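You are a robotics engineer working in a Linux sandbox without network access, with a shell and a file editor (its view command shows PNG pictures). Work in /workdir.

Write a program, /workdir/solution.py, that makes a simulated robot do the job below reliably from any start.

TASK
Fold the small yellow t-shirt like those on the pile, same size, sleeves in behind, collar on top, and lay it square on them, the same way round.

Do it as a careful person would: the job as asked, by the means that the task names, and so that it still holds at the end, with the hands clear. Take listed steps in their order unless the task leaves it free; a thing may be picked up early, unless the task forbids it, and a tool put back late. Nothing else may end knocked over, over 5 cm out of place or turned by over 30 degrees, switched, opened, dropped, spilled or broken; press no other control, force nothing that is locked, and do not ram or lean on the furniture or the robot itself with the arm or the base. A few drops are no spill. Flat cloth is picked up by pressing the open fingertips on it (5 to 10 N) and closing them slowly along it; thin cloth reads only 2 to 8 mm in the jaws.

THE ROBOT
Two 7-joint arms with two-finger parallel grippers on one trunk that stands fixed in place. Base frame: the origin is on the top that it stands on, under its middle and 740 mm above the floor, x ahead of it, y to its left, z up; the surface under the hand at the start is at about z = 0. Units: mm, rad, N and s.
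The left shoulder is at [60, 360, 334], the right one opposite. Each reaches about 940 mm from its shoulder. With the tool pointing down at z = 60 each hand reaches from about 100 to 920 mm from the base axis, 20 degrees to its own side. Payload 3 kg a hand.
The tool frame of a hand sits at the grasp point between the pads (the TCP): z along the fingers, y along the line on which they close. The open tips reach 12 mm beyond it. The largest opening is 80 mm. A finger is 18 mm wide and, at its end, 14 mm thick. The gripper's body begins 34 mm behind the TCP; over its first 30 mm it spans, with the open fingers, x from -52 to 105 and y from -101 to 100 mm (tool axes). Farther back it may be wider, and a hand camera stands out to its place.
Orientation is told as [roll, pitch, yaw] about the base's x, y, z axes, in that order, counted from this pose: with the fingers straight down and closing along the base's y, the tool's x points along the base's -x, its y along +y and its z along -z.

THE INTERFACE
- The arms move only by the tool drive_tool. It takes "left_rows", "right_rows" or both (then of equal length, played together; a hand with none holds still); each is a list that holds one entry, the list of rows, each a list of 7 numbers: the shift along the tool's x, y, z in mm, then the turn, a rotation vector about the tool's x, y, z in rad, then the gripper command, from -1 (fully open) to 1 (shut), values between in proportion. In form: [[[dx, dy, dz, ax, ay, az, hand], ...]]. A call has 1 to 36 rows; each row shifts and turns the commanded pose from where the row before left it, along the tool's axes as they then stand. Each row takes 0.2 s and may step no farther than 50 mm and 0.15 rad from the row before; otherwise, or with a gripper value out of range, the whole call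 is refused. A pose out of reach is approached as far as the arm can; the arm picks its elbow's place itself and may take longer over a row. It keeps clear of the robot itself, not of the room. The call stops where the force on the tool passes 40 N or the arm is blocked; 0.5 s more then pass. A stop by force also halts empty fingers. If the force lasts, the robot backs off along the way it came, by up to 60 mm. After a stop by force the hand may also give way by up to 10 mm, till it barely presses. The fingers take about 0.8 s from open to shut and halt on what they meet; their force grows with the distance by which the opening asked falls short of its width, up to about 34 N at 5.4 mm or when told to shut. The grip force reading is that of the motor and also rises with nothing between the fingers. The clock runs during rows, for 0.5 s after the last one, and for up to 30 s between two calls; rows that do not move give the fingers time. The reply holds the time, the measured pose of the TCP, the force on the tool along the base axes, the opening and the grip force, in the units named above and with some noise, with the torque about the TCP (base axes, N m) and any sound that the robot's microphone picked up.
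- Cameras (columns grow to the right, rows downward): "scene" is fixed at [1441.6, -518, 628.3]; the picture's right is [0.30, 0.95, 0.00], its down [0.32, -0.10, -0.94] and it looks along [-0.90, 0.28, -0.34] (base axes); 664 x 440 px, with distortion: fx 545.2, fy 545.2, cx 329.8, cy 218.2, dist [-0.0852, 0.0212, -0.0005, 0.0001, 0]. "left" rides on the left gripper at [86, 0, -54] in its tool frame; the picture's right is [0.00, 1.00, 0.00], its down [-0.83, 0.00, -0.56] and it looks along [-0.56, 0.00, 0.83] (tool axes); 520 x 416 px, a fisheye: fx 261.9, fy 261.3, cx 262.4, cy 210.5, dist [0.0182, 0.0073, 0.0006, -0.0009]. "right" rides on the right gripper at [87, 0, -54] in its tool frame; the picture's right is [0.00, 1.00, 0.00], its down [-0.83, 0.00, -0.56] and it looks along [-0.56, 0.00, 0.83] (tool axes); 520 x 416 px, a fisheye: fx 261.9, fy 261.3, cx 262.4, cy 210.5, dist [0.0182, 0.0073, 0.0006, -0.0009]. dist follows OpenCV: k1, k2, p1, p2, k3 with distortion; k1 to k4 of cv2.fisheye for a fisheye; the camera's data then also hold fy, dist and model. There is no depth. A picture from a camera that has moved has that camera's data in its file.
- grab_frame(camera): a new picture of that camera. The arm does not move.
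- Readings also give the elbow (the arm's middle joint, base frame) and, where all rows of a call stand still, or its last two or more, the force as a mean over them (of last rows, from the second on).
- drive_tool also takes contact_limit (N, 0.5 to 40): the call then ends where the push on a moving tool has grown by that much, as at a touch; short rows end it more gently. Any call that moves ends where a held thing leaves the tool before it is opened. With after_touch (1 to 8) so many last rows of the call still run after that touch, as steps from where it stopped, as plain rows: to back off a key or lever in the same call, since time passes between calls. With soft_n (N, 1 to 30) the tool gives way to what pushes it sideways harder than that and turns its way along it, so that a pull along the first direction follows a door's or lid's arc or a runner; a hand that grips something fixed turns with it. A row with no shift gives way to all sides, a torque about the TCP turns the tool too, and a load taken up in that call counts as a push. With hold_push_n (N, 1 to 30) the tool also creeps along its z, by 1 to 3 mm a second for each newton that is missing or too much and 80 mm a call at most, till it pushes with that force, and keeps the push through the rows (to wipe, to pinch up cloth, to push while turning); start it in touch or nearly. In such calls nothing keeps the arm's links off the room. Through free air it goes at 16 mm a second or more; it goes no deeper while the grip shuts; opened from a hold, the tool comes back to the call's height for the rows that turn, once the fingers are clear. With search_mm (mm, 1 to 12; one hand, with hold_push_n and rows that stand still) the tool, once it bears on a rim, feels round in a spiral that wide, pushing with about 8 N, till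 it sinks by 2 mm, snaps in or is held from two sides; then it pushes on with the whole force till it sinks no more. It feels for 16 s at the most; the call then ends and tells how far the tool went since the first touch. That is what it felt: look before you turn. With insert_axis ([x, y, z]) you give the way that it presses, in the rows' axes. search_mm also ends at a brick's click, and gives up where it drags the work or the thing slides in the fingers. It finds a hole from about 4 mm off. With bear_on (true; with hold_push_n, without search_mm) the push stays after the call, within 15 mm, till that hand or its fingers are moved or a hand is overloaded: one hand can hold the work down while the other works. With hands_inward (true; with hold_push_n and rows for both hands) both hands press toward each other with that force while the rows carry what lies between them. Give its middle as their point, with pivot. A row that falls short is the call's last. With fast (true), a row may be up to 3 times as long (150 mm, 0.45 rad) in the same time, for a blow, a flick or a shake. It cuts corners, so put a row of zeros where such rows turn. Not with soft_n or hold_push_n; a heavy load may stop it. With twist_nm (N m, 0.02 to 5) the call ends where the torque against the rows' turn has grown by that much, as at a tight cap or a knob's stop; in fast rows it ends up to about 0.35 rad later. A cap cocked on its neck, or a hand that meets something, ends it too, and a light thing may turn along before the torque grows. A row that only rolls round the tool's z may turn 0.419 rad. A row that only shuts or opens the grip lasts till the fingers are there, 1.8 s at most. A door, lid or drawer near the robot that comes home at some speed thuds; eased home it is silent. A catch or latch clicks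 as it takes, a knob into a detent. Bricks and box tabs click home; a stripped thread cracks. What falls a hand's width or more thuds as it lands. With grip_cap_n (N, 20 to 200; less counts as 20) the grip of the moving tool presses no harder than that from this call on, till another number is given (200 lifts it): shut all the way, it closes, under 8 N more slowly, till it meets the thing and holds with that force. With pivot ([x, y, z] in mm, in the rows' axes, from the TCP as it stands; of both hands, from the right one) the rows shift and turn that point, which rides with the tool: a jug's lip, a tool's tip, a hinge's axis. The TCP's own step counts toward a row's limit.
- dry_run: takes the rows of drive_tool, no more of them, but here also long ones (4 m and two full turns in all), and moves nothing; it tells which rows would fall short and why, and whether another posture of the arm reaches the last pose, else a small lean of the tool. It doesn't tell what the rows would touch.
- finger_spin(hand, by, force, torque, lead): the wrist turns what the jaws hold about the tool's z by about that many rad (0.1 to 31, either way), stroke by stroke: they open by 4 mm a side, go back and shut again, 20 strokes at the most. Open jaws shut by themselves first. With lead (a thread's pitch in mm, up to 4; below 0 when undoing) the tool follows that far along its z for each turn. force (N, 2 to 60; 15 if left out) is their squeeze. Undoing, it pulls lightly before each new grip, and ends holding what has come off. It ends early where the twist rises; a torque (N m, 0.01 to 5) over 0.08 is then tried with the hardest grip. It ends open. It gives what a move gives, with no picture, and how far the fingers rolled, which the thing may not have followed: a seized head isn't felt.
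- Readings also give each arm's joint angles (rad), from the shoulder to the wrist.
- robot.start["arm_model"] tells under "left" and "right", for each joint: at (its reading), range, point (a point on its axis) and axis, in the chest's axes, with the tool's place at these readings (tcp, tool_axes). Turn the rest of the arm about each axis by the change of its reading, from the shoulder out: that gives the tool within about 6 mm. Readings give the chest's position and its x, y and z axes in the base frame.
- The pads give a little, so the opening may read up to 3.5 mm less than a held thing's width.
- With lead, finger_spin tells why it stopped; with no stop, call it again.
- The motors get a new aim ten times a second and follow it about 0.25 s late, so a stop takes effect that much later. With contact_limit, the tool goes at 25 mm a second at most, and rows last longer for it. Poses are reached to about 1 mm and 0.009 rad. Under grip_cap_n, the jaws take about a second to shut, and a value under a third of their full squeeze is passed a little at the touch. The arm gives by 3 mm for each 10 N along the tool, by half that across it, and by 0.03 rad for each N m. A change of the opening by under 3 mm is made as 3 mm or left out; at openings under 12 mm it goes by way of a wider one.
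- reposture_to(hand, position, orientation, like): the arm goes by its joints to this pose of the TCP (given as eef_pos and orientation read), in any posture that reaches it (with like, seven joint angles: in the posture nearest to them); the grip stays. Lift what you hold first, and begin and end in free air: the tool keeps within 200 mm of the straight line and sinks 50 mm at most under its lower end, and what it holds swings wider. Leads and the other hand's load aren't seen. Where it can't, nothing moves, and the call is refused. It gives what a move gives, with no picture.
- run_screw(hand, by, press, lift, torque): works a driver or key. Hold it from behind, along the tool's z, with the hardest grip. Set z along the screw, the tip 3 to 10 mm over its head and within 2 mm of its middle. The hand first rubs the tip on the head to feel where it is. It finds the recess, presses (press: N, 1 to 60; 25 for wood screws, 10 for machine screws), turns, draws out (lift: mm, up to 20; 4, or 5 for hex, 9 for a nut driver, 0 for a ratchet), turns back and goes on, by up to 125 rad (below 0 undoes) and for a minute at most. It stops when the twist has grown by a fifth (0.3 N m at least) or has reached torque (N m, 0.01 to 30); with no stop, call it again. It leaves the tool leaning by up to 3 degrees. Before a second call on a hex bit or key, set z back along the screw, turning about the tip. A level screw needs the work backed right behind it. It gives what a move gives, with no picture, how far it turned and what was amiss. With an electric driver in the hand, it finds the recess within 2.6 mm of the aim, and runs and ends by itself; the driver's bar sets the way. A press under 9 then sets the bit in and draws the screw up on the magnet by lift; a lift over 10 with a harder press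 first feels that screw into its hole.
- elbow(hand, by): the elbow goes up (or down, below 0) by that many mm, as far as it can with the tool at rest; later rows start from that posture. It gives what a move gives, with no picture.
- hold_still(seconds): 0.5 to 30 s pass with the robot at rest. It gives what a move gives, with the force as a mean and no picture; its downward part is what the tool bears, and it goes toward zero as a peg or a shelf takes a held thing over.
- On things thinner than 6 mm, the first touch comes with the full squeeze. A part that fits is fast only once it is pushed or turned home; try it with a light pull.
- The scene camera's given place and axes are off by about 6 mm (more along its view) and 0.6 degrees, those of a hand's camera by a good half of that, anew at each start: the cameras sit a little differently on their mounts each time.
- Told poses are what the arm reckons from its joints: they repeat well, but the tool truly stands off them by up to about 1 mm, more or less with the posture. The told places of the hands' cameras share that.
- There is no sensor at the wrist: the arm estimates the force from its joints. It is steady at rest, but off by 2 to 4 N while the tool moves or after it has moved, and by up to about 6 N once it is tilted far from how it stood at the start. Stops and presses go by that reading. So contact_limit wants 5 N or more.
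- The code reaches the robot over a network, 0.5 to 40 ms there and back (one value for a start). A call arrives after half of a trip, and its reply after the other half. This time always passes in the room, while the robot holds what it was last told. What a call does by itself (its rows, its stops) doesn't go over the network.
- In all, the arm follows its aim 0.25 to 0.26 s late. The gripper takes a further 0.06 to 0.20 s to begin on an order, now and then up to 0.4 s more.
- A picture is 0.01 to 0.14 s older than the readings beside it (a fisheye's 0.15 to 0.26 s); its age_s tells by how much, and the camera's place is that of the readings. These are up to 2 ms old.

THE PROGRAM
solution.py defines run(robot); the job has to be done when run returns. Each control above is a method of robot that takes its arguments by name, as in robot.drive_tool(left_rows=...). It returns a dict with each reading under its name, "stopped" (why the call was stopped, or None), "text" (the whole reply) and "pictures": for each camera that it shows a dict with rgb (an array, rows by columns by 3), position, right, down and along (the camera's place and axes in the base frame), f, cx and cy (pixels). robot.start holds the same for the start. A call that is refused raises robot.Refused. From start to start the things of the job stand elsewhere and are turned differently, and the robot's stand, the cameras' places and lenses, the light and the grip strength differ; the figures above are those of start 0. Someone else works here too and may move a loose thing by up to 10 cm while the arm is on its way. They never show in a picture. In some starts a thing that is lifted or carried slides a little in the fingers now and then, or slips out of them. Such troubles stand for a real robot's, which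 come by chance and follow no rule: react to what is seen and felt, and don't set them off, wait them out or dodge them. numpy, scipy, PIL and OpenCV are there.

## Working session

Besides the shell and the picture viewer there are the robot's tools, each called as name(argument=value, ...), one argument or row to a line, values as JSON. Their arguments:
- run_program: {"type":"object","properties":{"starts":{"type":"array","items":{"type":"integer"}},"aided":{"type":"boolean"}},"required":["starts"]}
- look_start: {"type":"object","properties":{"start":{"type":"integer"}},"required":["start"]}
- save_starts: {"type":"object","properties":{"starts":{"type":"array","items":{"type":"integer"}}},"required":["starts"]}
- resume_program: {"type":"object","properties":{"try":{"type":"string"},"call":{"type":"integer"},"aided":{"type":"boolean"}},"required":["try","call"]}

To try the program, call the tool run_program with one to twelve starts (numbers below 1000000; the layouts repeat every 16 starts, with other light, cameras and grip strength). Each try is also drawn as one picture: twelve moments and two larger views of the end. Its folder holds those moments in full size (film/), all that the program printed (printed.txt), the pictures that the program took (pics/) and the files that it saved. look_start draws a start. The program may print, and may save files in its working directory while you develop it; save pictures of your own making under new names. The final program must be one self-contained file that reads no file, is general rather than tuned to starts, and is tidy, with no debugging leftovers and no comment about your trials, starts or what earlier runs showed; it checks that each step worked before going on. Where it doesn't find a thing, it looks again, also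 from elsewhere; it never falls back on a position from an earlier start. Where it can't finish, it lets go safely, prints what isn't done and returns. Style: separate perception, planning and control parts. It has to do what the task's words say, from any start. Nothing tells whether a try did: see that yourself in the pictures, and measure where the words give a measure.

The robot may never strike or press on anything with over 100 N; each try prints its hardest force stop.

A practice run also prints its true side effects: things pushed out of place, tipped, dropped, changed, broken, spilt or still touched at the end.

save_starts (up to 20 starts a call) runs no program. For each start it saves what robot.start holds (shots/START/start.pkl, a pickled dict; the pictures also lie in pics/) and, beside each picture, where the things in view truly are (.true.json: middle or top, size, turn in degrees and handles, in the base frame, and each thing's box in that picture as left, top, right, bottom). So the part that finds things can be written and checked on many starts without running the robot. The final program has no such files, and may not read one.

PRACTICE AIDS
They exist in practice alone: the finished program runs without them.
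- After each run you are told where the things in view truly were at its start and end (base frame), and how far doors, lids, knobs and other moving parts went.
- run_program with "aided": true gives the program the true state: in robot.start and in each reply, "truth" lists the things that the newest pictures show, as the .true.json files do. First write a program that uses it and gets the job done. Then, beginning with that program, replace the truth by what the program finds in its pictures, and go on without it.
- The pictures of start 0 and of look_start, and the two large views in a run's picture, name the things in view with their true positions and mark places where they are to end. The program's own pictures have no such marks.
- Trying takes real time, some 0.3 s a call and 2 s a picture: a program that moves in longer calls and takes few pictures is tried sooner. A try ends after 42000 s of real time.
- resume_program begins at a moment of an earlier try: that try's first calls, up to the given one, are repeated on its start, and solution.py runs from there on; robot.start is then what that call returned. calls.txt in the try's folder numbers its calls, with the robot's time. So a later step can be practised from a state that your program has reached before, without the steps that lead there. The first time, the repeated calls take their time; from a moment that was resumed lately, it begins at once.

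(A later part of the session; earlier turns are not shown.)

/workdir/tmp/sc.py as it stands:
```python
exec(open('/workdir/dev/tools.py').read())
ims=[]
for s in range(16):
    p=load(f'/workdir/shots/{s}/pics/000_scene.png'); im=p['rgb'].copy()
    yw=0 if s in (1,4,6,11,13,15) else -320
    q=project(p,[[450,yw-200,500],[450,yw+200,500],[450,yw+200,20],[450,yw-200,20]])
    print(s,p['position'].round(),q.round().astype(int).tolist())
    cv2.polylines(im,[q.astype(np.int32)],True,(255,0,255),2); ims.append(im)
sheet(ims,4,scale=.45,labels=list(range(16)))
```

```bash
cd /workdir && cat src/35_kinematics.py src/40_control.py
```

```text
# ---------------------------------------------------------------- planning: arm postures

MAST = np.array([-15.0, 0.0])
HAND_BODY = np.array([[x, y, z] for x in (-32, 32) for y, z in ((-101, -95), (-101, -38), (-55, -38), (55, -38), (101, -38),
                                                                (101, -95))] + [[108, 0, -40], [-54, 0, -34]], float)
HAND_BALLS = np.array([[0, -72, -68], [0, 0, -68], [0, 72, -68], [85, 0, -60], [0, 0, -140], [0, 0, -225]], float)
FOREARM_BALLS = ((0, 0), (0, 75), (0.3, 45), (0.6, 10), (1, 0))     # share of the way to the elbow, sideways bulge
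BALL_RADII = np.array([34, 45, 34, 24, 48, 50, 52, 52, 56, 62, 72, 62, 62, 62, 62], float)
HAND_PART, WRIST_PART, FOREARM_PART, UPPER_PART, ELBOW_BALL = slice(5), slice(8), slice(11), slice(11, None), 10
COLUMN_RADIUS, MAST_RADIUS = 63.0, 25.0
MAX_STEP, MAX_TURN, YAW_STEP, LEAN_STEP = 49.0, 0.148, 0.115, 0.09
LEAN_STEPS = np.array([(0, 0)] + [r * heading(k * np.pi / 4) for r in (0.03, LEAN_STEP) for k in range(8)])

Posture = namedtuple("Posture", "pos yaw lean frame gap joints balls")


def ball_gaps(a, radii_a, b, radii_b):
    return norm(a[:, :, None] - b[:, None]) - radii_a[:, None] - radii_b


def column_gap(hand, balls, radii):
    """How near balls come to the column that carries an arm."""
    offset = balls - SHOULDER[hand]
    return (np.hypot(norm(offset[..., :2]), np.maximum(offset[..., 2], 0)) - radii).min(1) - COLUMN_RADIUS


def pair_yaws(left, right):
    """Yaws that close the fingers across the line between two points, with both cameras on the outside."""
    angle = np.pi / 2 + wrap(angle_of(left - right) - np.pi / 2)
    return {"left": angle - np.pi, "right": angle}


def middle_yaw(hand, xy):
    return angle_of(np.asarray(xy[:2]) - SHOULDER[hand][:2]) - 0.6 * SIDE[hand]


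def hand_yaw(hand, xy, closing):
    """Of the two yaws that close the fingers along a line, the one nearer the middle of the wrist's range."""
    middle = middle_yaw(hand, xy)
    return middle + wrap(angle_of(closing) - np.pi / 2 - middle, np.pi)


class Chain:
    """One arm's kinematics, to foresee its postures. The methods work on many postures at once."""

    def __init__(self, hand, model, chest):
        self.hand = hand
        self.rest = np.array(model["at"])
        self.points = np.array(model["point"]) + chest
        self.axes = unit(model["axis"])
        self.tcp = np.array(model["tcp"]) + chest
        self.frame = Rotation.from_matrix(np.array(model["tool_axes"]).T).as_matrix()
        self.range = np.array(model["range"])

    def forward(self, joints):
        steps = Rotation.from_rotvec(((joints - self.rest)[..., None] * self.axes).reshape(-1, 3)).as_matrix()
        steps = steps.reshape(-1, 7, 3, 3)
        turn, shift, points, axes = np.tile(np.eye(3), (len(joints), 1, 1)), 0.0, [], []
        for i in range(7):
            points.append(turn @ self.points[i] + shift)
            axes.append(turn @ self.axes[i])
            turn = turn @ steps[:, i]
            shift = points[i] - turn @ self.points[i]
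        return turn @ self.tcp + shift, turn @ self.frame, np.stack(points, 1), np.stack(axes, 1)

    def step(self, joints, pos, frames, shares=(0.5, 1.0, 1.0), held=()):
        """Joint angles for poses near by, with the least joint motion."""
        for share in shares:
            p, f, points, axes = self.forward(joints)
            jac = np.concatenate([np.cross(axes, p[:, None] - points) / 1000, axes], 2)
            jac[:, held] = 0
            turn = Rotation.from_matrix(frames @ f.transpose(0, 2, 1)).as_rotvec()
            error = share * np.concatenate([(pos - p) / 1000, turn], 1)[..., None]
            change = jac @ np.linalg.solve(jac.transpose(0, 2, 1) @ jac + 1e-4 * np.eye(6), error)
            joints = joints + change[..., 0]
        return joints

    def upright(self, pos, frame, yaw):
        """Joint angles for a pose, with the elbow in the upright plane through the shoulder."""
        side = -SIDE[self.hand]
        bearing = angle_of((pos - 200 * frame[:, 2] - SHOULDER[self.hand])[:2])
        seed = np.array([[side * bearing, -0.1, 0, 2.1, 0, 1.2, side * (bearing - yaw)]])
        joints = self.step(seed, pos, frame[None], shares=[0.2] * 6 + [0.5] * 6 + [1.0] * 3, held=[2])[0]
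        return np.clip(joints, *self.range.T)

    def body(self, joints):
        """The TCP, the corners of the hand, and balls that cover the arm from the hand to the shoulder."""
        pos, frames, points, axes = self.forward(joints)
        shoulder, wrist, elbow, bulge = SHOULDER[self.hand], points[:, 5], points[:, 3], -SIDE[self.hand] * axes[:, 5]
        arm = [wrist + (elbow - wrist) * share + bulge * out for share, out in FOREARM_BALLS]
        arm += [shoulder + (points[:, 2] - shoulder) * share for share in (0.7, 0.35)]
        arm += [shoulder + axes[:, 1] * out for out in (-55, 55)]
        corners, balls = (pos[:, None] + local @ frames.transpose(0, 2, 1) for local in (HAND_BODY, HAND_BALLS))
        return pos, corners, np.concatenate([balls, np.stack(arm, 1)], 1)

    def strains(self, joints, pos, other, room):
        """The arm's balls, and how near it comes to each of its limits: 0 is easy, 1 is too near."""
        tcp, corners, balls = self.body(joints)
        gaps = ball_gaps(balls, BALL_RADII, other.balls[None], BALL_RADII)
        gaps[:, HAND_PART, HAND_PART] += 18
        wrist, forearm = ((balls[:, part], BALL_RADII[part]) for part in (WRIST_PART, FOREARM_PART))
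        trunk = np.min([ball_gaps(*wrist, balls[:, UPPER_PART], BALL_RADII[UPPER_PART]).min((1, 2)),
                        column_gap(self.hand, *wrist), column_gap(OTHER[self.hand], *forearm) - 15,
                        *(column_gap(hand, corners, 16.0) for hand in HANDS),
                        (norm(balls[..., :2] - MAST) - BALL_RADII).min(1) - MAST_RADIUS], 0)
        ground = (corners[..., 2] - room.ground(corners[..., :2])).min(1)
        margin = np.minimum(joints - self.range[:, 0], self.range[:, 1] - joints).min(1)
        return balls, np.maximum(np.column_stack([
            (62 - gaps.min((1, 2))) / 50, (45 - trunk) / 40, (24 - ground) / 18, (0.25 - margin) / 0.24,
            (1.0 - joints[:, 3]) / 0.55, (-60 - balls[:, ELBOW_BALL, 0]) / 85, (norm(tcp - pos) - 5) / 8,
            (np.abs(joints[:, 2]) - 0.5) / 1.0, (np.abs(joints[:, 4]) - 1.0) / 1.2]), 0)

    def advance(self, now, pos, yaw, gap, lean, level, other, room):
        """The posture one row on, with the lean that suits the arm best, and its greatest strain."""
        wish = lean - now.lean
        steps = np.vstack([LEAN_STEPS, wish * min(1, LEAN_STEP / max(norm(wish), 1e-9))])
        frames = rpy(yaw=yaw) @ Rotation.from_rotvec(np.column_stack([now.lean + steps, 0 * steps[:, 0]])).as_matrix()
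        joints = self.step(np.tile(now.joints, (len(steps), 1)), pos, frames)
        balls, strains = self.strains(joints, pos, other, room)
        roll = 1 + 200 * level * np.exp(-(max(pos[2] - 40, 0) / 70) ** 2)
        cost = (steps - wish) ** 2 @ [roll, 1] + 0.3 * (steps ** 2).sum(1) + 3 * (strains ** 2).sum(1)
        best = np.argmin(cost + 1e6 * (Rotation.from_matrix(now.frame.T @ frames).magnitude() > MAX_TURN))
        return Posture(pos, yaw, now.lean + steps[best], frames[best], gap, joints[best], balls[best]), strains[best].max()


def plan_rows(chains, room, start, ways, speed, level):
    """Postures, row by row, through waypoints; and the greatest strain on the way.
    ways holds for each hand the same number of dicts of pos, yaw, gap and lean; what is left out stays."""
    now, rows, worst, leaning = dict(start), {h: [] for h in ways}, 0.0, False
    for count, points in enumerate(zip(*ways.values()), 1):
        points = dict(zip(ways, points))
        begin = {h: np.r_[now[h].pos, now[h].yaw] for h in ways}
        shift = {h: np.r_[w.get("pos", now[h].pos), w.get("yaw", now[h].yaw)] - begin[h] for h, w in points.items()}
        step = min(0.2 * min(w.get("speed", speed) for w in points.values()), MAX_STEP)
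        needed = np.ceil(max(max(norm(s[:3]) / step, abs(s[3]) / YAW_STEP, 1) for s in shift.values()) - 1e-6)
        done, extra = 0.0, 8 if level and count == len(next(iter(ways.values()))) else 0
        while done < needed or (leaning and extra):
            extra -= done >= needed
            done, leaning = min(done + (1 / 3 if leaning else 1), needed), False
            for hand, w in points.items():
                pose, before = begin[hand] + shift[hand] * done / needed, now[hand]
                now[hand], strain = chains[hand].advance(before, pose[:3], pose[3], w.get("gap", before.gap),
                                                         w.get("lean", (0.0, 0.0)), level, now[OTHER[hand]], room)
                rows[hand].append(now[hand])
                worst = max(worst, strain)
                leaning |= norm(now[hand].lean - before.lean) > 0.08 and (strain > 0.4 or level and pose[2] < 60)
    return rows, max(worst, *(level * abs(now[h].lean[0] - w.get("lean", (0.0, 0.0))[0]) / 0.08 for h, w in points.items()))


# ---------------------------------------------------------------- control: the arms

MAX_ROWS = 36
SHUT = 0.0


class Arms:
    """Moves the hands through waypoints in the base frame."""

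    def __init__(self, robot, room):
        self.robot, self.room = robot, room
        self.state = dict(robot.start)
        chest = np.array(self.state["chest position"])
        self.chains = {h: Chain(h, robot.start["arm_model"][h], chest) for h in HANDS}
        self.aim = {}
        for hand in HANDS:
            self.take_reading(hand, SHUT if self.state[hand + "_grasp_force"] > 10 else self.width(hand))

    def pos(self, hand):
        return np.array(self.state[hand + "_eef_pos"], float)

    def width(self, hand):
        return self.state[hand + "_grip_width"]

    def force(self, hand):
        return np.array(self.state[hand + "_ft_force"], float)

    def joints(self, hand):
        return np.array(self.state[hand + "_joint angles"], float)

    def picture(self, camera):
        return self.robot.grab_frame(camera=camera)["pictures"][camera]

    def take_reading(self, hand, gap):
        """Goes on from where the hand truly is."""
        frame = rpy(*self.state[hand + "_orientation"])
        near = self.aim[hand].yaw if hand in self.aim else middle_yaw(hand, self.pos(hand))
        yaw = near + wrap(np.arctan2(frame[1, 0] + frame[0, 1], frame[0, 0] - frame[1, 1]) + np.pi - near)
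        self.aim[hand] = Posture(self.pos(hand), yaw, turn_between(rpy(yaw=yaw), frame)[:2], frame, gap, None, None)

    def postures(self):
        return {h: self.aim[h]._replace(joints=self.joints(h), balls=self.chains[h].body(self.joints(h)[None])[2][0])
                for h in HANDS}

    def plan(self, ways, speed=240.0, level=0, start=None):
        return plan_rows(self.chains, self.room, start or self.postures(), ways, speed, level)

    def move(self, ways, speed=240.0, level=0, most=1.0, **options):
        """Plays a way unless it strains an arm. With level, both fingertips end at the same height."""
        rows, strain = self.plan(ways, speed, level)
        if strain > most:
            raise Trouble("the arms cannot follow the way safely")
        count = len(next(iter(rows.values())))
        return all(self.drive({h: r[k:k + MAX_ROWS] for h, r in rows.items()}, **options)
                   for k in range(0, count, MAX_ROWS))

    def drive(self, postures, **options):
        rows = {}
        for hand, sequence in postures.items():
            listed = []
            for posture in sequence:
                last, self.aim[hand] = self.aim[hand], posture
                row = (*(last.frame.T @ (posture.pos - last.pos)), *turn_between(last.frame, posture.frame),
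                       np.clip(1 - posture.gap / 40, -1, 1))
                listed.append([float(v) for v in row])
            rows[hand + "_rows"] = [listed]
        self.state.update(self.robot.drive_tool(**rows, **options))
        arrived = not self.state["stopped"]
        for hand in postures:
            off = norm(self.aim[hand].pos - self.pos(hand))
            if off > 2.5 or options or self.state["stopped"]:
                self.take_reading(hand, self.aim[hand].gap)
            arrived &= off < 14
        return arrived

    def grip(self, hands, gap):
        return self.drive({h: [self.aim[h]._replace(gap=gap)] for h in hands})

    def travel(self, hand, pos, yaw, tilt=0.0):
        """Goes through free air by the joints, into the posture with the elbow on top."""
        pos, frame = np.asarray(pos, float), rpy(0, tilt, yaw)
        like = self.chains[hand].upright(pos, frame, yaw)
        try:
            self.state.update(self.robot.reposture_to(
                hand=hand, position=pos.tolist(), orientation=[0.0, tilt, float(wrap(yaw))], like=like.tolist()))
        except self.robot.Refused:
            return False
        self.aim[hand] = self.aim[hand]._replace(yaw=yaw)
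        self.take_reading(hand, self.aim[hand].gap)
        return norm(self.pos(hand) - pos) < 10

    def straighten(self, hand):
        """Brings the elbow back on top while the hand keeps its place."""
        self.state.update(self.robot.elbow(hand=hand, by=250))
```

```bash
cd /workdir && cat src/45_handling.py dev/dbg.py
```

```text
# ---------------------------------------------------------------- control: handling cloth

LOOK_HEIGHT = 430.0
LAY_YAW = {"left": -np.pi / 2, "right": np.pi / 2}
PINCH_GAP = 44.0
PAIR_SPAN = 200.0           # two hands need this much room between their points
HOLDS_FROM = 1.2            # opening (mm) that shows cloth between shut fingers


def way(pos=None, **more):
    return more if pos is None else dict(more, pos=np.array(pos, float))


class Handling:
    """Looks, pinches and moves cloth; raises Trouble where a step falls short."""

    def __init__(self, arms):
        self.arms = arms

    def move(self, ways, **options):
        if not self.arms.move(ways, **options):
            raise Trouble("a move fell short: %s" % self.arms.state["stopped"])

    def look_ways(self, centre):
        return {h: [way((centre[0], centre[1] + 130 * SIDE[h], LOOK_HEIGHT), yaw=LAY_YAW[h], lean=(0, 0.1), gap=PINCH_GAP)]
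                for h in HANDS}

    def look(self, centre):
        """Both hands' pictures from above a place."""
        ways = self.look_ways(centre)
        if any(norm(self.arms.pos(h) - ways[h][0]["pos"]) > 5 for h in HANDS):
            self.move(ways)
        for hand in HANDS:
            if abs(self.arms.joints(hand)[2]) > 0.45:
                self.arms.straighten(hand)
        return [self.arms.picture(hand) for hand in HANDS]

    def approach(self, points, yaws, floor=0.0, gap=PINCH_GAP):
        return {h: [way(at(p, floor + 130), yaw=yaws[h], gap=gap), way(at(p, floor + 42))] for h, p in points.items()}

    def apart(self, points):
        """Where two hands stand once the right one has drawn its point aside to make room for the left."""
        line = points["right"] - points["left"]
        return dict(points, right=points["left"] + unit(line) * max(norm(line), PAIR_SPAN))

    def within_reach(self, pairs):
        """The first pair of points that the two hands can pinch and lift, as a point for each hand."""
        for a, b in pairs:
            for left, right in sorted(((a, b), (b, a)), key=lambda pair: pair[1][1] - pair[0][1]):
                if (left - right)[1] > -0.2 * norm(left - right):
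                    points, yaws = {"left": left, "right": right}, pair_yaws(left, right)
                    stages = [self.apart(points)] + [{"right": right}] * bool(norm(left - right) < PAIR_SPAN)
                    if all(self.can_pinch(stage, yaws) for stage in stages):
                        return points
        return None

    def can_pinch(self, points, yaws):
        ways = self.approach(points, yaws)
        return self.arms.plan({h: ways[h] + [way(at(points[h], 24))] for h in points}, level=1)[1] < 0.8

    def pinch(self, points, yaws, floor=0.0, gap=PINCH_GAP, beside=None):
        """Presses the open fingertips on the cloth and closes them along it. Gives the openings."""
        arms = self.arms
        self.move({**self.approach(points, yaws, floor, gap), **(beside or {})}, level=1)
        for hand, point in points.items():
            arms.drive({hand: [arms.aim[hand]._replace(pos=at(point, floor + z)) for z in range(37, 6, -5)]},
                       contact_limit=6)
        self.close(points, gap)
        return {h: arms.width(h) for h in points}

    def pinch_pair(self, points):
        yaws = pair_yaws(**points)
        if norm(points["left"] - points["right"]) >= PAIR_SPAN:
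            return self.pinch(points, yaws)
        self.pinch({"right": points["right"]}, yaws)
        aside = way(at(self.apart(points)["right"], 45))
        self.move({"right": [way(at(points["right"], 45)), aside]}, speed=150)
        return self.pinch({"left": points["left"]}, yaws, beside={"right": [aside, aside]})

    def close(self, hands, gap):
        arms = self.arms
        arms.drive({h: [arms.aim[h]._replace(pos=arms.aim[h].pos - [0, 0, 1.0], gap=g) for g in (gap, SHUT)] for h in hands})
        for _ in range(3):
            if max(arms.width(h) for h in hands) > 9:
                arms.grip(hands, SHUT)

    def holds(self, hands):
        return all(self.arms.width(h) > HOLDS_FROM for h in hands)

    def let_go(self, hands, then=None):
        """Opens the fingers and draws them up out of the cloth."""
        aim = self.arms.aim
        self.move({h: [way(gap=PINCH_GAP), way(aim[h].pos + [0, 0, 35], speed=110), way(aim[h].pos + [10, 0, 110])]
                   + (then[h] if then else []) for h in hands})

    def pair_ways(self, y, span, path):
        return {h: [way((x, y + SIDE[h] * span / 2, z), yaw=LAY_YAW[h]) for x, z in path] for h in HANDS}

    def lift(self, y, span, place):
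        ways = self.pair_ways(y, span, [place])
        self.move({h: [way(self.arms.aim[h].pos + [0, 0, 90], speed=200)] + ways[h] for h in HANDS})

    def pull(self):
        return self.arms.force("right")[1] - self.arms.force("left")[1]

    def stretch(self, y, span, place, most=470.0):
        """Draws the hands apart till the cloth between them is taut. Gives the span at which it just is."""
        pulls = []
        while span < most and self.holds(HANDS):
            span += 32
            self.move(self.pair_ways(y, span, [place]))
            pulls.append(self.pull())
            gain = pulls[-1] - np.clip(np.median(pulls[:-1] or [0]), -2, 2)
            if gain > 5:
                return span - 22 - 2.2 * gain
        return span - 20

    def lay(self, y, span, front, high, nearest=0.0):
        """Lowers the hanging cloth past the table's edge and draws it over the edge towards the robot."""
        for short, low in ((0, 24), (0, 45), (25, 45), (50, 45), (80, 60)):
            back = max(nearest_x(y, span), nearest) + short
            ways = self.pair_ways(y, span, [(front + 55, high), (front + 55, 290), (back + 155, 120), (back + 50, low + 30),
                                            (back, low)])
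            for point in ways["left"][-2:]:
                point["speed"] = 150
            if self.arms.plan(ways)[1] < 0.9:
                break
        self.move(ways)


import time, pickle, os
T0 = time.time()
import builtins


def print(*a, **k):
    k.pop('flush', None)
    with open('log.txt', 'a') as f:
        builtins.print(*a, file=f, **k)


LAST = {"truth": None, "calls": 0, "corners": None, "shot": 0}
MODEL = '''MODELHERE'''


class Spy:
    def __init__(self, robot):
        self._r = robot
        self.Refused = robot.Refused
        self.start = dict(robot.start)
        if "arm_model" not in self.start:
            import json
            self.start["arm_model"] = json.loads(MODEL)

    def __getattr__(self, name):
        f = getattr(self._r, name)

        def call(**kw):
            r = f(**kw)
            LAST["calls"] += 1
            if "time_s" in r:
                LAST["t"] = r["time_s"]
            if name == "grab_frame":
                LAST["truth"] = r.get("truth")
            if name == "elbow":
                h = kw["hand"]
                print("   ~", name, h, "t", r["time_s"], np.round(r[h + "_joint angles"], 1).tolist(), flush=True)
            if r.get("stopped") and not ("contact_limit" in kw and "as was asked" in r["stopped"]):
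                print("   !! #%d" % LAST["calls"], r["stopped"][:120], r["left_eef_pos"], r["right_eef_pos"], flush=True)
            for h in HANDS:
                if h + "_elbow" in r and name == "drive_tool" and r[h + "_elbow"][0] < -145:
                    print("   !! elbow", h, r[h + "_elbow"], flush=True)
            return r
        return call


_drive = Arms.drive


def drive(self, poses, **o):
    want = {h: p[-1].pos for h, p in poses.items()}
    ok = _drive(self, poses, **o)
    if not ok and not self.state["stopped"] and not o:
        print("   !! short #%d" % LAST["calls"], {h: (want[h].round().tolist(), self.pos(h).round().tolist(), np.round(self.state[h + "_joint angles"], 1).tolist()) for h in want}, flush=True)
        print("      ", [l for l in self.state["text"].split("\n") if not l.startswith(("left_", "right_", "chest", "time_s"))])
    return ok


Arms.drive = drive


def show(A, tag="", hands=HANDS):
    s = A.state
    print("%s #%d t=%.1f real=%.0f" % (tag, LAST["calls"], s["time_s"], time.time() - T0), *[f"{h[0]}: {np.round(s[h+'_eef_pos']).astype(int).tolist()} F{s[h+'_ft_force']} w{s[h+'_grip_width']}" for h in hands], flush=True)


PILES = {0:(284,188,60),1:(324,456,86),2:(343,318,113),3:(261,118,115),4:(291,416,117),5:(259,178,71),6:(299,481,85),7:(342,236,83),8:(258,98,123),9:(316,295,64),10:(310,245,77),11:(349,407,86),12:(304,263,90),13:(333,419,66),14:(313,217,83),15:(238,542,98)}


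def start_id(robot):
    table = {654: 0, 436: 1, 537: 2, 554: 3, 553: 4, 357: 6, 556: 8, 573: 9, 549: 10, 437: 11, 620: 12, 488: 13, 600: 14, 435: 15}
    p = robot.start["left_eef_pos"]
    if round(p[0]) in (484, 485):
        return 5 if p[1] < 100 else 7
    return table.get(round(p[0]), 0)


def truth(A=None, cam=None, say=True):
    if cam:
        A.picture(cam)
    for t in LAST["truth"] or []:
        if "yellow" in t["name"]:
            if say:
                print("   truth", np.round(t["own_corners"]).astype(int).tolist(), "neck", np.round(t["neck"]).astype(int).tolist(), "open", t["lies_open"], "top", t["top_z"], flush=True)
            return np.array(t["own_corners"] + [t["neck"]])


def snap(im, tag, mask=None, marks=(), corners=None, lines=()):
    im = np.ascontiguousarray(im.astype(np.uint8))
    if mask is not None and mask.any():
        cv2.drawContours(im, cv2.findContours(mask.astype(np.uint8), cv2.RETR_EXTERNAL, cv2.CHAIN_APPROX_NONE)[0], -1, (255, 255, 255), 1)
    cell = lambda p: tuple(int(round(v)) for v in ((np.array(p[:2]) - [BOX[0], BOX[2]]) / RES)[::-1])
    for p in marks:
        cv2.circle(im, cell(p), 4, (255, 0, 0), 2)
    for l in lines:
        cv2.polylines(im, [np.array([cell(p) for p in l])], True, (255, 0, 255), 1)
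    if corners is not None:
        for p, n in zip(corners, ("H1", "H2", "S1", "S2", "N")):
            cv2.circle(im, cell(p), 2, (0, 0, 0), -1)
            cv2.putText(im, n, cell(p), 0, 0.4, (0, 0, 0), 1)
    LAST["shot"] += 1
    cv2.imwrite("v%02d_%s.png" % (LAST["shot"], tag), im[:, :, ::-1])
```

```bash
cd /workdir && cat dev/e16.py dev/e17.py dev/e13.py
```

```text
def see(H, table, centre, tag, height=4.0, fit=True):
    view = View(H.look(centre), height); m = view.shirt(table); S = Shape(m, table.front); L = fit_shirt(S) if fit else None
    LAST["snap"] = lambda marks=(): snap(view.rgb, tag, None, marks, truth(), [L.edge] if L and L.score > 300 else [])
    return view, S, L


def box(S, u):
    (_, _), (a, b), ang = cv2.minAreaRect(S.edge.astype(np.float32))
    ang = angle_of(u) + wrap(np.radians(ang) - angle_of(u), np.pi / 2); u = heading(ang); v = perp(u)
    U, V = np.percentile(S.edge @ u, [7, 93]), np.percentile(S.edge @ v, [12, 88])
    print("   box", np.ptp(U).round(), np.ptp(V).round(), "full", np.ptp(S.edge @ u).round(), np.ptp(S.edge @ v).round(), "angle", np.degrees(ang).round(1), "centre", (U.mean() * u + V.mean() * v).round())
    return u, v, U, V


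def pair(path, span, speed=None, gap=None, out=-.25):
    """path: (xy, z, angle, tilt)"""
    more = dict(speed=speed) if speed else {}
    if gap: more["gap"] = gap
    return {h: [way(at(p + SIDE[h] * span / 2 * heading(a), z), yaw=a - np.pi * (h == "left"), lean=(SIDE[h] * t, out), **more) for p, z, a, t in path] for h in HANDS}


def press(H, force, gap, deeper=1.0):
    A = H.arms
    for hand in HANDS:
        aim = A.aim[hand]; axis = aim.frame[:, 2]
        A.drive({hand: [aim._replace(pos=aim.pos + axis * d) for d in np.arange(5, (aim.pos[2] - 6) / -axis[2], 5)]}, contact_limit=force)
    show(A, "touched")
    A.drive({h: [A.aim[h]._replace(pos=A.aim[h].pos - [0, 0, deeper], gap=g) for g in (gap, SHUT)] for h in HANDS}); show(A, "closed")
    for _ in range(2):
        if max(A.width(h) for h in HANDS) > 9:
            A.grip(HANDS, SHUT); show(A, "again")


def go(H, ways, **o):
    rows, s = H.arms.plan(ways, level=o.get("level", 0))
    if s > 1.25: raise Trouble("strain %.2f" % s)
    H.arms.move(ways, most=1.25, **o)
    print("   strain %.2f" % s, *["%s q%s real%s" % (h[0], rows[h][-1].joints.round(1)[[0, 2, 4]], H.arms.joints(h).round(1)[[0, 2, 4]]) for h in rows])


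def leave(H, back):
    A = H.arms; aim = A.aim
    go(H, {h: [way(gap=30, lean=aim[h].lean), way(aim[h].pos + at(back, 22), speed=110, lean=aim[h].lean), way(aim[h].pos + at(back, 130), lean=(0, aim[h].lean[1]))] for h in HANDS})


def zpass(H, L, table, y):
    A = H.arms; side = 1 if (L.spread([100, 200]) - L.spread([0, 200]))[0] > 0 else -1
    pts = sorted((L.spread([v * side, u]) for v, u in ((90, 14), (90, 384))), key=lambda p: -p[1]); LAST["snap"](pts)
    grips = dict(zip(HANDS, pts)); yaws = pair_yaws(**grips)
    go(H, {h: [way(at(grips[h], 130), yaw=yaws[h], gap=44), way(at(grips[h], 32))] for h in HANDS}, level=1)
    press(H, 6, 44)
    P = lambda path, speed=None: pair([(np.array([x, y]), z, np.pi / 2, t) for x, z, t in path], 366, speed, out=0); xh = table.front - 40
    H.lift(y, 366, (430, 400)); show(A, "lifted")
    go(H, P([(table.front + 50, 370, 0), (table.front + 50, 230, 0), (xh - ZP[0][0], ZP[0][1], 0)])); show(A, "drawn"); A.picture("scene"); A.picture("right")
    go(H, P([(xh - a, z, t) for a, z, t in ZP[1:3]], 130)); A.picture("scene"); A.picture("right")
    go(H, P([(xh - a, z, t) for a, z, t in ZP[3:]], 130)); show(A, "laid"); A.picture("scene")
    leave(H, np.array([25., 0]))


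def run(robot):
    room = Room(); room.table = table = Table(FRONT, -786, 700); p = PILES[SID]
    room.pile = pile = Pile(np.array(p[:2], float), np.radians(p[2] - 90), 229, 189, 42)
    A = Arms(Spy(robot), room); H = Handling(A); Y = np.array([0, 1.])
    for h in HANDS:
        A.aim[h] = A.aim[h]._replace(yaw=LAY_YAW[h] + wrap(A.aim[h].yaw - LAY_YAW[h]))
    try:
        if "Z" in STAGES:
            view, S, L = see(H, table, (340, -330), "preZ"); zpass(H, L, table, STATION)
        view, S, _ = see(H, table, (370, STATION), "strip", 10, False); A.picture("scene"); u, v, U, V = box(S, -Y)
        g = u * (U[1] - 215) + v * V.mean(); span = min(np.ptp(V) - 40, 146); LAST["snap"]([g + v * span / 2, g - v * span / 2])
        if "U" in STAGES:
            a = angle_of(u) % (2 * np.pi) - np.pi / 2
            for h in HANDS: A.travel(h, A.pos(h), LAY_YAW[h], .1) if abs(A.joints(h)[2]) > .3 else 0
            go(H, pair([(g, 200, a, 0), (g, 42, a, 0)], span + 10, gap=50), level=1)
            press(H, 7, 50, 1.5); A.picture("scene"); g = (A.pos("left") + A.pos("right"))[:2] / 2
            go(H, pair([(g, 120, a, 0), (g + [0, 40], 320, a, 0)], span, 140)); show(A, "hung"); A.picture("scene"); A.picture("right")
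            turn = pile.angle + np.pi / 2
            go(H, pair([(np.array([390, -40.]), 330, np.pi / 2, 0.2)], span)); A.picture("scene")
            go(H, pair([(pile.place(20), 340, turn, .6)], span, 200))
            for h in HANDS:
                if abs(A.joints(h)[2]) > .35: A.straighten(h)
            go(H, pair([(pile.place(-100), 290, turn, .75)], span, 120)); A.picture("scene"); A.picture("right")
            go(H, pair([(pile.place(s), z, turn, .7) for s, z in ((-95, 255), (-50, 215), (0, 170))], span, 100)); A.picture("scene"); A.picture("right")
            go(H, pair([(pile.place(s), z, turn, .7) for s, z in ((55, 118), (90, 85), (108, 74))], span, 100)); show(A, "put"); A.picture("scene")
            leave(H, heading(pile.angle) * 28)
            A.move({"right": [way((400, -100, 430))], "left": [way((400, min(pile.centre[1] + 86, 420), 430))]})
            view = View([A.picture("left")], 62); A.picture("scene"); snap(view.rgb, "end", None, corners=truth(), lines=[pile.corners()])
            box(Shape(view.shirt(table)), heading(pile.angle)); print("pile", p)
    except Trouble as e:
        print("TROUBLE", e); show(A, "trouble")


SID, FRONT, STAGES, STATION = 12, 516, "ZU", -285
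ZP = [(215, 190, 0), (150, 165, .3), (105, 105, .5), (70, 58, .6), (30, 36, .6), (0, 28, .6)]


def pair(path, span, out=-.25):
    return {h: [way(at(p + SIDE[h] * span / 2 * heading(a), z), yaw=a - np.pi * (h == "left"), lean=(SIDE[h] * t, out)) for p, z, a, t in path] for h in HANDS}


def run(robot):
    room = Room(); A = Arms(Spy(robot), room); H = Handling(A); p = PILES[int(os.getcwd().split("start")[-1]) % 16]
    A.move({h: [way(at(A.pos(h), 400))] for h in HANDS}, most=9)
    for h in sorted(HANDS, key=lambda h: SIDE[h] * A.pos(h)[1]):
        A.travel(h, (400, 315 * SIDE[h], 440), 0, 0.3)
    A.picture("left"); A.picture("right")
    A.move({"left": [way((p[0] + 110, p[1], 440), lean=A.aim["left"].lean)]}, most=9); A.picture("left")
    A.move({"left": [way((p[0] + 110, p[1] + 160, 440), lean=A.aim["left"].lean)]}, most=9); A.picture("left"); show(A, "seen")


def see(H, table, centre, tag):
    view = View(H.look(centre)); m = view.shirt(table); S = Shape(m, table.front); L = fit_shirt(S)
    LAST["snap"] = lambda marks=(): snap(view.rgb, tag + "_%d" % L.score, m, marks, truth(), [L.edge] if L.score > 0 else [])
    return view, S, L


def run(robot):
    sid = start_id(robot)
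    var = [8, 15, 0, 2, 12, 4].index(sid)
    A = Arms(Spy(robot)); H = Handling(A)
    for h in HANDS:
        A.move({h: [way(at(A.pos(h), 400))]})
    A.travel("left", (400, 300, 440), 0, 0.3); A.travel("right", (400, -330, 440), 0, 0.3)
    A.grip(HANDS, PINCH_GAP)
    view = View([A.picture(h) for h in HANDS]); table = find_table(view)
    print("table", vars(table)); m = view.shirt(table); snap(view.rgb, "survey", m, corners=truth())
    centre = Shape(m).centre
    pile = PILES[sid]
    if var == 4:
        p = np.array(pile[:2], float) + [90, 0]
        print("white", H.pinch({"left": p}, {"left": 0.0}, 42)); show(A, "white")
        A.move({"left": [way(at(p, 130))]}); show(A, "white up"); A.picture("scene"); A.picture("left")
        A.move({"left": [way(at(p, 62))]}); H.let_go(["left"])
    yw = 0 if pile[1] > 400 else -330
    held = []
    for n in range(5):
        try:
            view, S, L = see(H, table, (340, centre[1]), "p%d" % n)
            show(A, "look %d score %d flap %.2f" % (n, L.score, L.flap_share))
            span = None
            grips = H.within_reach(fold_line_pairs(L)) if L.score > 150 else None
            if grips:
                span = 368
            elif n == 0:
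                T = truth(say=False); turn = angle_of(T[3, :2] - T[1, :2]) - angle_of([62, -102])
                want = [S.centre + turned(np.array(dict(A=(-100, -44), B=(-84, 72), C=(44, 108), D=(106, 36), F=(66, -110), G=(10, -104))[k], float), turn)
                        for k in ["FC", "FB", "GC", "AC", "FD", "GB"][var]]
                want = [S.edge[np.argmin(norm(S.edge - w))] for w in want]
                grips = H.within_reach([[w + 18 * S.inward(w) for w in want]] + opening_pairs(S, held))
            else:
                grips = H.within_reach(opening_pairs(S, held))
            LAST["snap"](list(grips.values()) if grips else [])
            if not grips:
                print("no grips"); return
            H.pinch_pair(grips); show(A, "pinched span %s" % span)
            place = (430, 400 if span else 480)
            d = span or max(norm(grips["left"] - grips["right"]), PAIR_SPAN)
            if not H.holds(HANDS):
                d = 390
            H.lift(yw, d, place); show(A, "lifted")
            if not span:
                d = H.stretch(yw, d, place); show(A, "stretched %d" % d)
            truth(A, "scene")
            H.lay(yw, d, table.front, place[1] - 40); show(A, "laid")
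            held = [A.pos(h)[:2] for h in HANDS]; centre = np.array([340, yw])
            H.let_go(HANDS, H.look_ways(centre))
        except Trouble as e:
            print("TROUBLE", e); show(A, "trouble")
            A.move({h: [way(at(A.pos(h), max(A.pos(h)[2], 200)))] for h in HANDS}, most=9)
            A.grip(HANDS, PINCH_GAP)
    see(H, table, centre, "end"); LAST["snap"]()
```

```bash
cd /workdir && cat sim/try.py tmp/pre.py tmp/pt.py tmp/pw.py dev/build.py dev/off.py dev/v2.py dev/sc.py; ls runs
```

```text
"""The program on a stand-in robot with stand-in cloth. usage: try.py START [SEED]"""
import pickle, sys, os, json, builtins, time
sys.path.insert(0, '/workdir/sim')
import cloth as K
from cloth import X, V, UV, KEYS
exec(open(os.environ.get('PROG', '/workdir/solution.py')).read())
exec(open('/workdir/dev/coll.py').read())
PILES = {0:(284,188,60),1:(324,456,86),2:(343,318,113),3:(261,118,115),4:(291,416,117),5:(259,178,71),6:(299,481,85),7:(342,236,83),8:(258,98,123),9:(316,295,64),10:(310,245,77),11:(349,407,86),12:(304,263,90),13:(333,419,66),14:(313,217,83),15:(238,542,98)}
say = builtins.print
class Fake:
    class Refused(Exception): pass
    def __init__(s, sid, seed):
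        s.start = pickle.load(open(f'/workdir/shots/{sid}/start.pkl', 'rb')); s.st = dict(s.start); s.sid = sid; s.n = 0
        s.cmd = {h: (np.array(s.st[h + '_eef_pos']), rpy(*s.st[h + '_orientation'])) for h in HANDS}
        s.ch = {h: Chain(h, s.start['arm_model'][h], np.array([0, 0, 334.])) for h in HANDS}
        s.q = {h: np.array(s.st[h + '_joint angles']) for h in HANDS}
        s.rng = np.random.default_rng(seed); s.g = {h: K.Grip() for h in HANDS}; s.w = {h: 80. for h in HANDS}; s.w0 = dict(s.w); s.shut = {h: False for h in HANDS}
        s.edge, s.end = (464, -555) if sid in (6, 15) else (514, -750); s.pile = PILES[sid]
        K.material(s.rng.uniform(17, 23), s.rng.uniform(.4, .7), s.rng.uniform(.5, .9))
        c = [t for t in json.load(open(f'/workdir/shots/{sid}/pics/000_scene.true.json'))['things'] if 'yellow' in t['name']][0]['centre']
        K.crumple(s.rng, (min(c[0], 330), min(c[1], s.pile[1] - 290)))
        K.set_boxes([((s.edge - 1000, 0, -20), (1000, 3000, 20), 0), ((s.pile[0], s.pile[1], 0), (114, 94, 42), np.radians(s.pile[2] - 90))])
        s.rays = {}; s.start['truth'] = s.truth(); s.frames = []; s.hist = {h: [s.cmd[h][0]] * 5 for h in HANDS}
    def truth(s):
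        return [{'name': 'yellow', 'own_corners': X[KEYS[:4], :3].tolist(), 'neck': X[KEYS[4], :3].tolist(), 'lies_open': 0, 'top_z': float(X[:, 2].max())}]
    def on_pile(s, xy):
        l = turned(xy - np.array(s.pile[:2]), -np.radians(s.pile[2] - 90)); return (abs(l[..., 0]) < 114) & (abs(l[..., 1]) < 94), l
    def floor(s, p, R):
        return max(12 + 42 * s.on_pile(q)[0] + 3.6 / K.LAYERS * min(K.layers_at(q), 6 * K.LAYERS // 2) for q in (p[:2] + R[:2, 1] * 25, p[:2] - R[:2, 1] * 25))
    def out(s, tag, worst=None):
        s.n += 1; notes = []; pull = 0
        if all(len(g.idx) for g in s.g.values()):
            pull = max(0, norm(s.cmd['left'][0] - s.cmd['right'][0]) - norm(UV[s.g['left'].idx][:, None] - UV[s.g['right'].idx]).min() - 10) * 0.12
        for h in HANDS:
            p, R = s.cmd[h]; x, f, pts, ax = (v[0] for v in s.ch[h].forward(s.q[h][None]))
            s.st.update({h + '_eef_pos': p.round(1).tolist(), h + '_orientation': Rotation.from_matrix(R @ DOWN).as_euler('xyz').tolist(), h + '_joint angles': s.q[h].tolist(), h + '_elbow': pts[3].round().tolist(),
                h + '_ft_force': (pull * unit(s.cmd[OTHER[h]][0] - p) + s.rng.normal(0, .5, 3)).round(1).tolist(), h + '_grip_width': max(s.w[h], s.g[h].layers * 4 / K.LAYERS)})
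            if norm(x - p) > 10: notes.append('%s SHORT %d' % (h, norm(x - p)))
            if np.minimum(s.q[h] - s.ch[h].range[:, 0], s.ch[h].range[:, 1] - s.q[h]).min() < 0.02: notes.append('%s joints %s' % (h, s.q[h].round(2)))
        worst = worst or clearance(s.ch, s.q['left'], s.q['right'])
        if worst[0] < 12: notes.append('clear %d %s' % worst)
        if notes: say('call', s.n, tag, s.cmd['left'][0].round(), s.cmd['right'][0].round(), notes)
        return dict(s.st, text='')
    def tick(s, pose, gap):
        for h in HANDS:
            s.hist[h] = s.hist[h][1:] + [pose[h][0]]; p, R = np.mean(s.hist[h], 0), pose[h][1]
            if h in gap:
                if (gap[h] < 1 or gap[h] < s.w[h] - 3 and p[2] < s.floor(p, R) + 6) and not s.shut[h]:
                    s.shut[h] = True; s.w0[h] = max(s.w[h], 5)
                    if p[2] < s.floor(p, R) + 6: s.g[h].take(p, R, s.w[h], (s.rng.choice(s.plies) if s.w[h] < 52 else 12) * K.LAYERS // 2)
                s.w[h] += np.clip(gap[h] - s.w[h], -4, 4)
                if gap[h] > s.w[h] + 1 and s.w[h] > 6: s.shut[h] = False; s.g[h].drop()
                if s.shut[h] and len(s.g[h].idx): s.g[h].shut(np.clip(1 - s.w[h] / s.w0[h], 0, 1))
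            s.g[h].aim(p, R)
        if any(len(g.idx) for g in s.g.values()) or np.abs(V[:, :3]).max() > 12 and s.st['time_s'] < s.last + 2: K.advance(2)
        if any(len(g.idx) for g in s.g.values()): s.last = s.st['time_s']
        s.st['time_s'] += .04
    last = 0; plies = [2, 4, 4]
    def drive_tool(s, **kw):
        rows = {h: np.array(kw[h + '_rows'][0]) for h in HANDS if h + '_rows' in kw}; n = len(next(iter(rows.values()))); assert n <= 36
        if 'hold_push_n' in kw:
            for h in rows:
                p, R = s.cmd[h]; p = p + R[:, 2] * min((p[2] - s.floor(p, R)) / -R[2, 2], 80); s.cmd[h] = p, R; s.hist[h] = [p] * 5
            s.st['time_s'] += 1.5
        worst = (999, ''); big = 3 if kw.get('fast') else 1; s.st['stopped'] = None
        for i in range(n):
            old = dict(s.cmd); gap = {h: 40 * (1 - rows[h][i][6]) for h in rows}
            for h in rows:
                p, R = s.cmd[h]; r = rows[h][i]
                assert norm(r[:3]) <= 50 * big and norm(r[3:6]) <= .15 * big
                p, R = p + R @ r[:3], R @ Rotation.from_rotvec(r[3:6]).as_matrix()
                if 'contact_limit' in kw and p[2] < s.floor(p, R): p[2] = s.floor(p, R); s.st['stopped'] = 'as was asked'
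                s.cmd[h] = p, R; s.q[h] = s.ch[h].step(s.q[h][None], p, R[None])[0]
            for t in np.arange(1, 6) / 5:
                s.tick({h: (old[h][0] + (s.cmd[h][0] - old[h][0]) * t, old[h][1] @ Rotation.from_rotvec(t * turn_between(old[h][1], s.cmd[h][1])).as_matrix()) for h in HANDS}, gap)
            while all(norm(rows[h][i][:6]) < 1e-6 for h in rows) and any(abs(s.w[h] - gap[h]) > .1 for h in rows): s.tick(s.cmd, gap)
            worst = min(worst, clearance(s.ch, s.q['left'], s.q['right']))
            if s.st['stopped']: break
        for k in range(12): s.tick(s.cmd, gap)
        return s.out('drive', worst)
    def elbow(s, hand, by):
        q = s.q[hand].copy()
        for k in range(10):
            q[2] *= 0.6; q = s.ch[hand].step(q[None], s.cmd[hand][0], s.cmd[hand][1][None], held=[2])[0]
        s.q[hand] = q; s.st['time_s'] += 1.5; s.st['stopped'] = None
        return s.out('elbow')
    def hold_still(s, **k): return s.out('still')
    def reposture_to(s, hand, position, orientation, like):
        s.cmd[hand] = np.array(position), rpy(*orientation); s.q[hand] = np.array(like); s.st['time_s'] += 2.5; s.st['stopped'] = None
        return s.out('reposture')
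    def grab_frame(s, camera):
        if camera == 'scene': s.n += 1; return {'pictures': s.start['pictures'], 'truth': s.truth()}
        s.n += 1; d = dict(s.start['pictures'][camera]); p, R = s.cmd[camera]
        d.update(position=p + R @ [86, 0, -54], right=R[:, 1], down=R @ [-.83, 0, -.558], along=R @ [-.558, 0, .83], dist=[0, 0, 0, 0])
        if camera not in s.rays:
            u, v = np.meshgrid((np.arange(520) - d['cx']) / d['f'], (np.arange(416) - d['cy']) / d['fy']); t = np.hypot(u, v) + 1e-9
            s.rays[camera] = np.dstack([u / t * np.sin(t), v / t * np.sin(t), np.cos(t)])
        ray = s.rays[camera] @ np.array([d['right'], d['down'], d['along']]); o = d['position']
        hit = lambda z: o[:2] + ray[..., :2] * ((z - o[2]) / np.minimum(ray[..., 2:], -1e-3))
        im = np.zeros((416, 520, 3)); im[:] = (150, 125, 100); g = hit(0)
        im[(g[..., 0] < s.edge) & (g[..., 1] > s.end) & (g[..., 1] < 850)] = (100, 125, 170)
        for z in (0, 10, 20, 30, 42):
            m, l = s.on_pile(hit(z)); im[m] = (130, 45, 40) if z < 21 else (205, 205, 200)
        im[m & (l[..., 0] > 30) & (abs(l[..., 1]) < 48 - (110 - l[..., 0]) * .4)] = (90, 140, 110)
        for h in HANDS: im[norm(g - SHOULDER[h][:2]) < 75] = 225
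        col, row, _ = project(d, X[:, :3].astype(float)); dist = norm(X[:, :3] - o)
        m, c, _ = K.draw(np.column_stack([col, row, dist]), o, (416, 520)); im[m] = c
        d['rgb'] = np.clip(im + s.rng.normal(0, 2, im.shape), 0, 255).astype(np.uint8)
        return {'pictures': {camera: d}, 'truth': s.truth()}
sid = int(sys.argv[1]); seed = int(sys.argv[2]) if len(sys.argv) > 2 else 0
out = '/workdir/tmp/fake/f%d_start%d' % (seed, sid); os.system('rm -rf %s; mkdir -p %s' % (out, out)); os.chdir(out)
F = Fake(sid, seed); t0 = time.time()
if len(sys.argv) > 3: exec(sys.argv[3])
run(F); say('calls', F.n, 'time %.0f real %.0f' % (F.st['time_s'], time.time() - t0))
K.flat(np.array([290.,-330]),-np.pi/2+.05,1); X[:,0]=np.maximum(X[:,0],X[:,0]); K.advance(10)
for h in HANDS:
    F.reposture_to(h,[340,-330+130*SIDE[h],430],[0,0,LAY_YAW[h]],F.ch[h].upright(np.array([340,-330+130*SIDE[h],430.]),rpy(0,0,LAY_YAW[h]),LAY_YAW[h])); F.start.update(F.st)
import sys; ARGS=sys.argv; sys.argv=['x','0']
src=open('/workdir/sim/try.py').read(); exec(src[:src.index("sid = int(sys.argv[1])")])
os.chdir('/workdir/tmp'); Fake.tick=lambda s,p,g: None; say=lambda *a: None
F=Fake(0,0); room=Room(); room.table=Table(514,-780,700); A=Arms(F,room); H=Handling(A); N='gap trunk ground limit stretch wall miss q3 q5'.split()
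def report(ways,level=0,do=True):
    rows,s=A.plan(ways,level=level)
    S=np.array([[A.chains[h].strains(r.joints[None],r.pos,o,room)[1][0] for r,o in zip(rows[h],rows[OTHER[h]])] for h in HANDS]); j,i,k=np.unravel_index(S.argmax(),S.shape)
    c=min(clearance(A.chains,a.joints,b.joints) for a,b in zip(*rows.values()))
    if do: A.move(ways,level=level,most=99)
    return '%s%-4s@%2d/%2d %.1f c%-3d'%('lr'[j],N[k][:4],i,len(S[0]),s,c[0])
def setpile(k):
    p=PILES[k]; room.pile=Pile(np.array(p[:2],float),np.radians(p[2]-90),229,189,42); room.table.front=465 if k in (6,15) else 514; return room.pile
leans=lambda: ' '.join('%s%s'%(h[0],np.round(A.aim[h].lean*[SIDE[h],1],1)) for h in HANDS)
exec(open('/workdir/tmp/pt.py').read())
P=builtins.print
q=lambda:' '.join(str(A.joints(h).round(1)) for h in HANDS)
P(A.chains['left'].range.round(2).tolist())
for k in (12,):
    pile=setpile(k); turn=pile.angle+np.pi/2; span=114; out=[]
    for h in HANDS: A.travel(h,H.look_ways((370,-285))[h][0]['pos'],LAY_YAW[h],.1)
    g=np.array([room.table.front-125,-275.]); a=np.pi
    P(report(pair([(g,200,a,0),(g,40,a,0),(g,20,a,0)],span,out=-.3),1),leans(),q())
    for w in [(g+[30,40],280,a,0),(np.array([480,-140.]),290,np.pi/2,0.2),(np.array([480,pile.centre[1]]),300,turn,.4),0,(pile.place(0),300,turn,.6),0,(pile.place(-130),280,turn,.7),(pile.place(-130),225,turn,.7)]:
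        if not w:
            for h in HANDS: A.straighten(h)
            P(q()); continue
        P(report(pair([w],span,out=-.5)),leans(),q())
import sys, json, pickle
model = json.dumps(pickle.load(open('/workdir/shots/0/start.pkl', 'rb'))['arm_model'])
open('/workdir/solution.py', 'w').write(''.join(open(f).read() for f in sys.argv[1:]).replace('MODELHERE', model))
compile(open('/workdir/solution.py').read(), 's', 'exec')
exec(open('/workdir/dev/tools.py').read()); ld=load; sh=sheet
for f in sorted(glob.glob('/workdir/src/[1-3]*.py')): exec(open(f).read())
def looks(run):
    """pairs of hand pictures taken one after the other"""
    fs=[f for f in sorted(glob.glob(run+'/pics/*_left.png')) if not os.path.basename(f).startswith('000')]; out=[]
    for f in fs:
        n=int(os.path.basename(f)[:3]); g=run+'/pics/%03d_right.png'%(n+1)
        if os.path.exists(g): out.append((n,[ld(f),ld(g)]))
    return out
import sys,glob,os,cv2,numpy as np
# usage: v2.py RUNDIRGLOB scale cols [first last]
fs=sum([sorted(glob.glob(d+'/v[0-9]*.png')) for g in sys.argv[1].split(',') for d in sorted(glob.glob(('/workdir/tmp/fake/' if g[0]=='f' else '/workdir/runs/')+g+'*'))],[])
sc=float(sys.argv[2]); cols=int(sys.argv[3]); lo,hi=(int(sys.argv[4]),int(sys.argv[5])) if len(sys.argv)>5 else (0,99); W=int(os.environ.get('W',280)); ims=[]
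for f in fs:
    if not lo<=int(os.path.basename(f)[1:3])<=hi: continue
    im=cv2.imread(f); b,g,r=np.moveaxis(im.astype(float),2,0); m=((g-b)/(g+b+8)>.22)&(r>g); m[285:]=0
    c=int(np.clip(np.percentile(np.nonzero(m)[1],[1,99]).mean() if m.any() else 400,W//2,im.shape[1]-W//2))
    im=cv2.resize(im[65:290,c-W//2:c+W//2],None,fx=sc,fy=sc,interpolation=cv2.INTER_CUBIC if sc>1 else cv2.INTER_AREA)
    cv2.putText(im,f.split('/')[-2].replace('_start',':')+' '+os.path.basename(f)[1:-4],(3,13),0,.45,(0,0,255),1); ims.append(im)
ims+=[ims[0]*0]*(-len(ims)%cols)
cv2.imwrite('/workdir/tmp/a.png',np.vstack([np.hstack(ims[k:k+cols]) for k in range(0,len(ims),cols)]))
import sys,cv2,json,glob,numpy as np
# usage: sc.py RUNDIR cols halfwidth_mm  N:x,y,z ...
d=glob.glob('/workdir/runs/'+sys.argv[1]+'*')[0]+'/pics/'; cols=int(sys.argv[2]); half=float(sys.argv[3]); ims=[]
for a in sys.argv[4:]:
    n,p=a.split(':'); f=glob.glob(d+'%03d_*.json'%int(n))[0]; c=json.load(open(f)); im=cv2.imread(f[:-4]+'png')
    r=np.array(eval(p),float)-c['position']; x,y,z=(r@c[k] for k in ('right','down','along'))
    s=1/z if 'scene' in f else np.arctan2(np.hypot(x,y),z)/np.hypot(x,y)
    u,v=x*s*c['f']+c['cx'],y*s*c['f']+c['cy']; k=190/(half*c['f']/np.linalg.norm(r))
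    im=cv2.warpAffine(im,np.array([[k,0,190-k*u],[0,k,150-k*v]]),(380,300),flags=cv2.INTER_CUBIC); cv2.putText(im,n,(3,13),0,.45,(0,0,255),1); ims.append(im)
ims+=[ims[0]*0]*(-len(ims)%cols)
cv2.imwrite('/workdir/tmp/a.png',np.vstack([np.hstack(ims[k:k+cols]) for k in range(0,len(ims),cols)]))
002_start0
003_start0
004_start1
004_start2
004_start3
004_start4
004_start5
004_start6
004_start7
004_start8
005_start0
005_start10
005_start11
005_start12
005_start13
005_start14
005_start15
005_start9
006_start0
007_start0
007_start10
007_start12
007_start2
007_start7
007_start9
008_start1
008_start11
008_start15
008_start6
009_start1
009_start11
009_start13
009_start15
009_start4
009_start6
010_start13
011_start13
012_start15
013_start13
014_start0
014_start15
014_start2
014_start3
014_start6
014_start8
015_start0
015_start12
015_start15
015_start2
015_start4
015_start8
016_start0
016_start12
016_start15
016_start2
016_start4
016_start8
017_start12
018_start12
019_start12
020_start12
021_start12
022_start12
023_start16
023_start17
023_start18
023_start19
023_start20
023_start21
023_start22
023_start25
023_start27
023_start29
023_start31
023_start8
```

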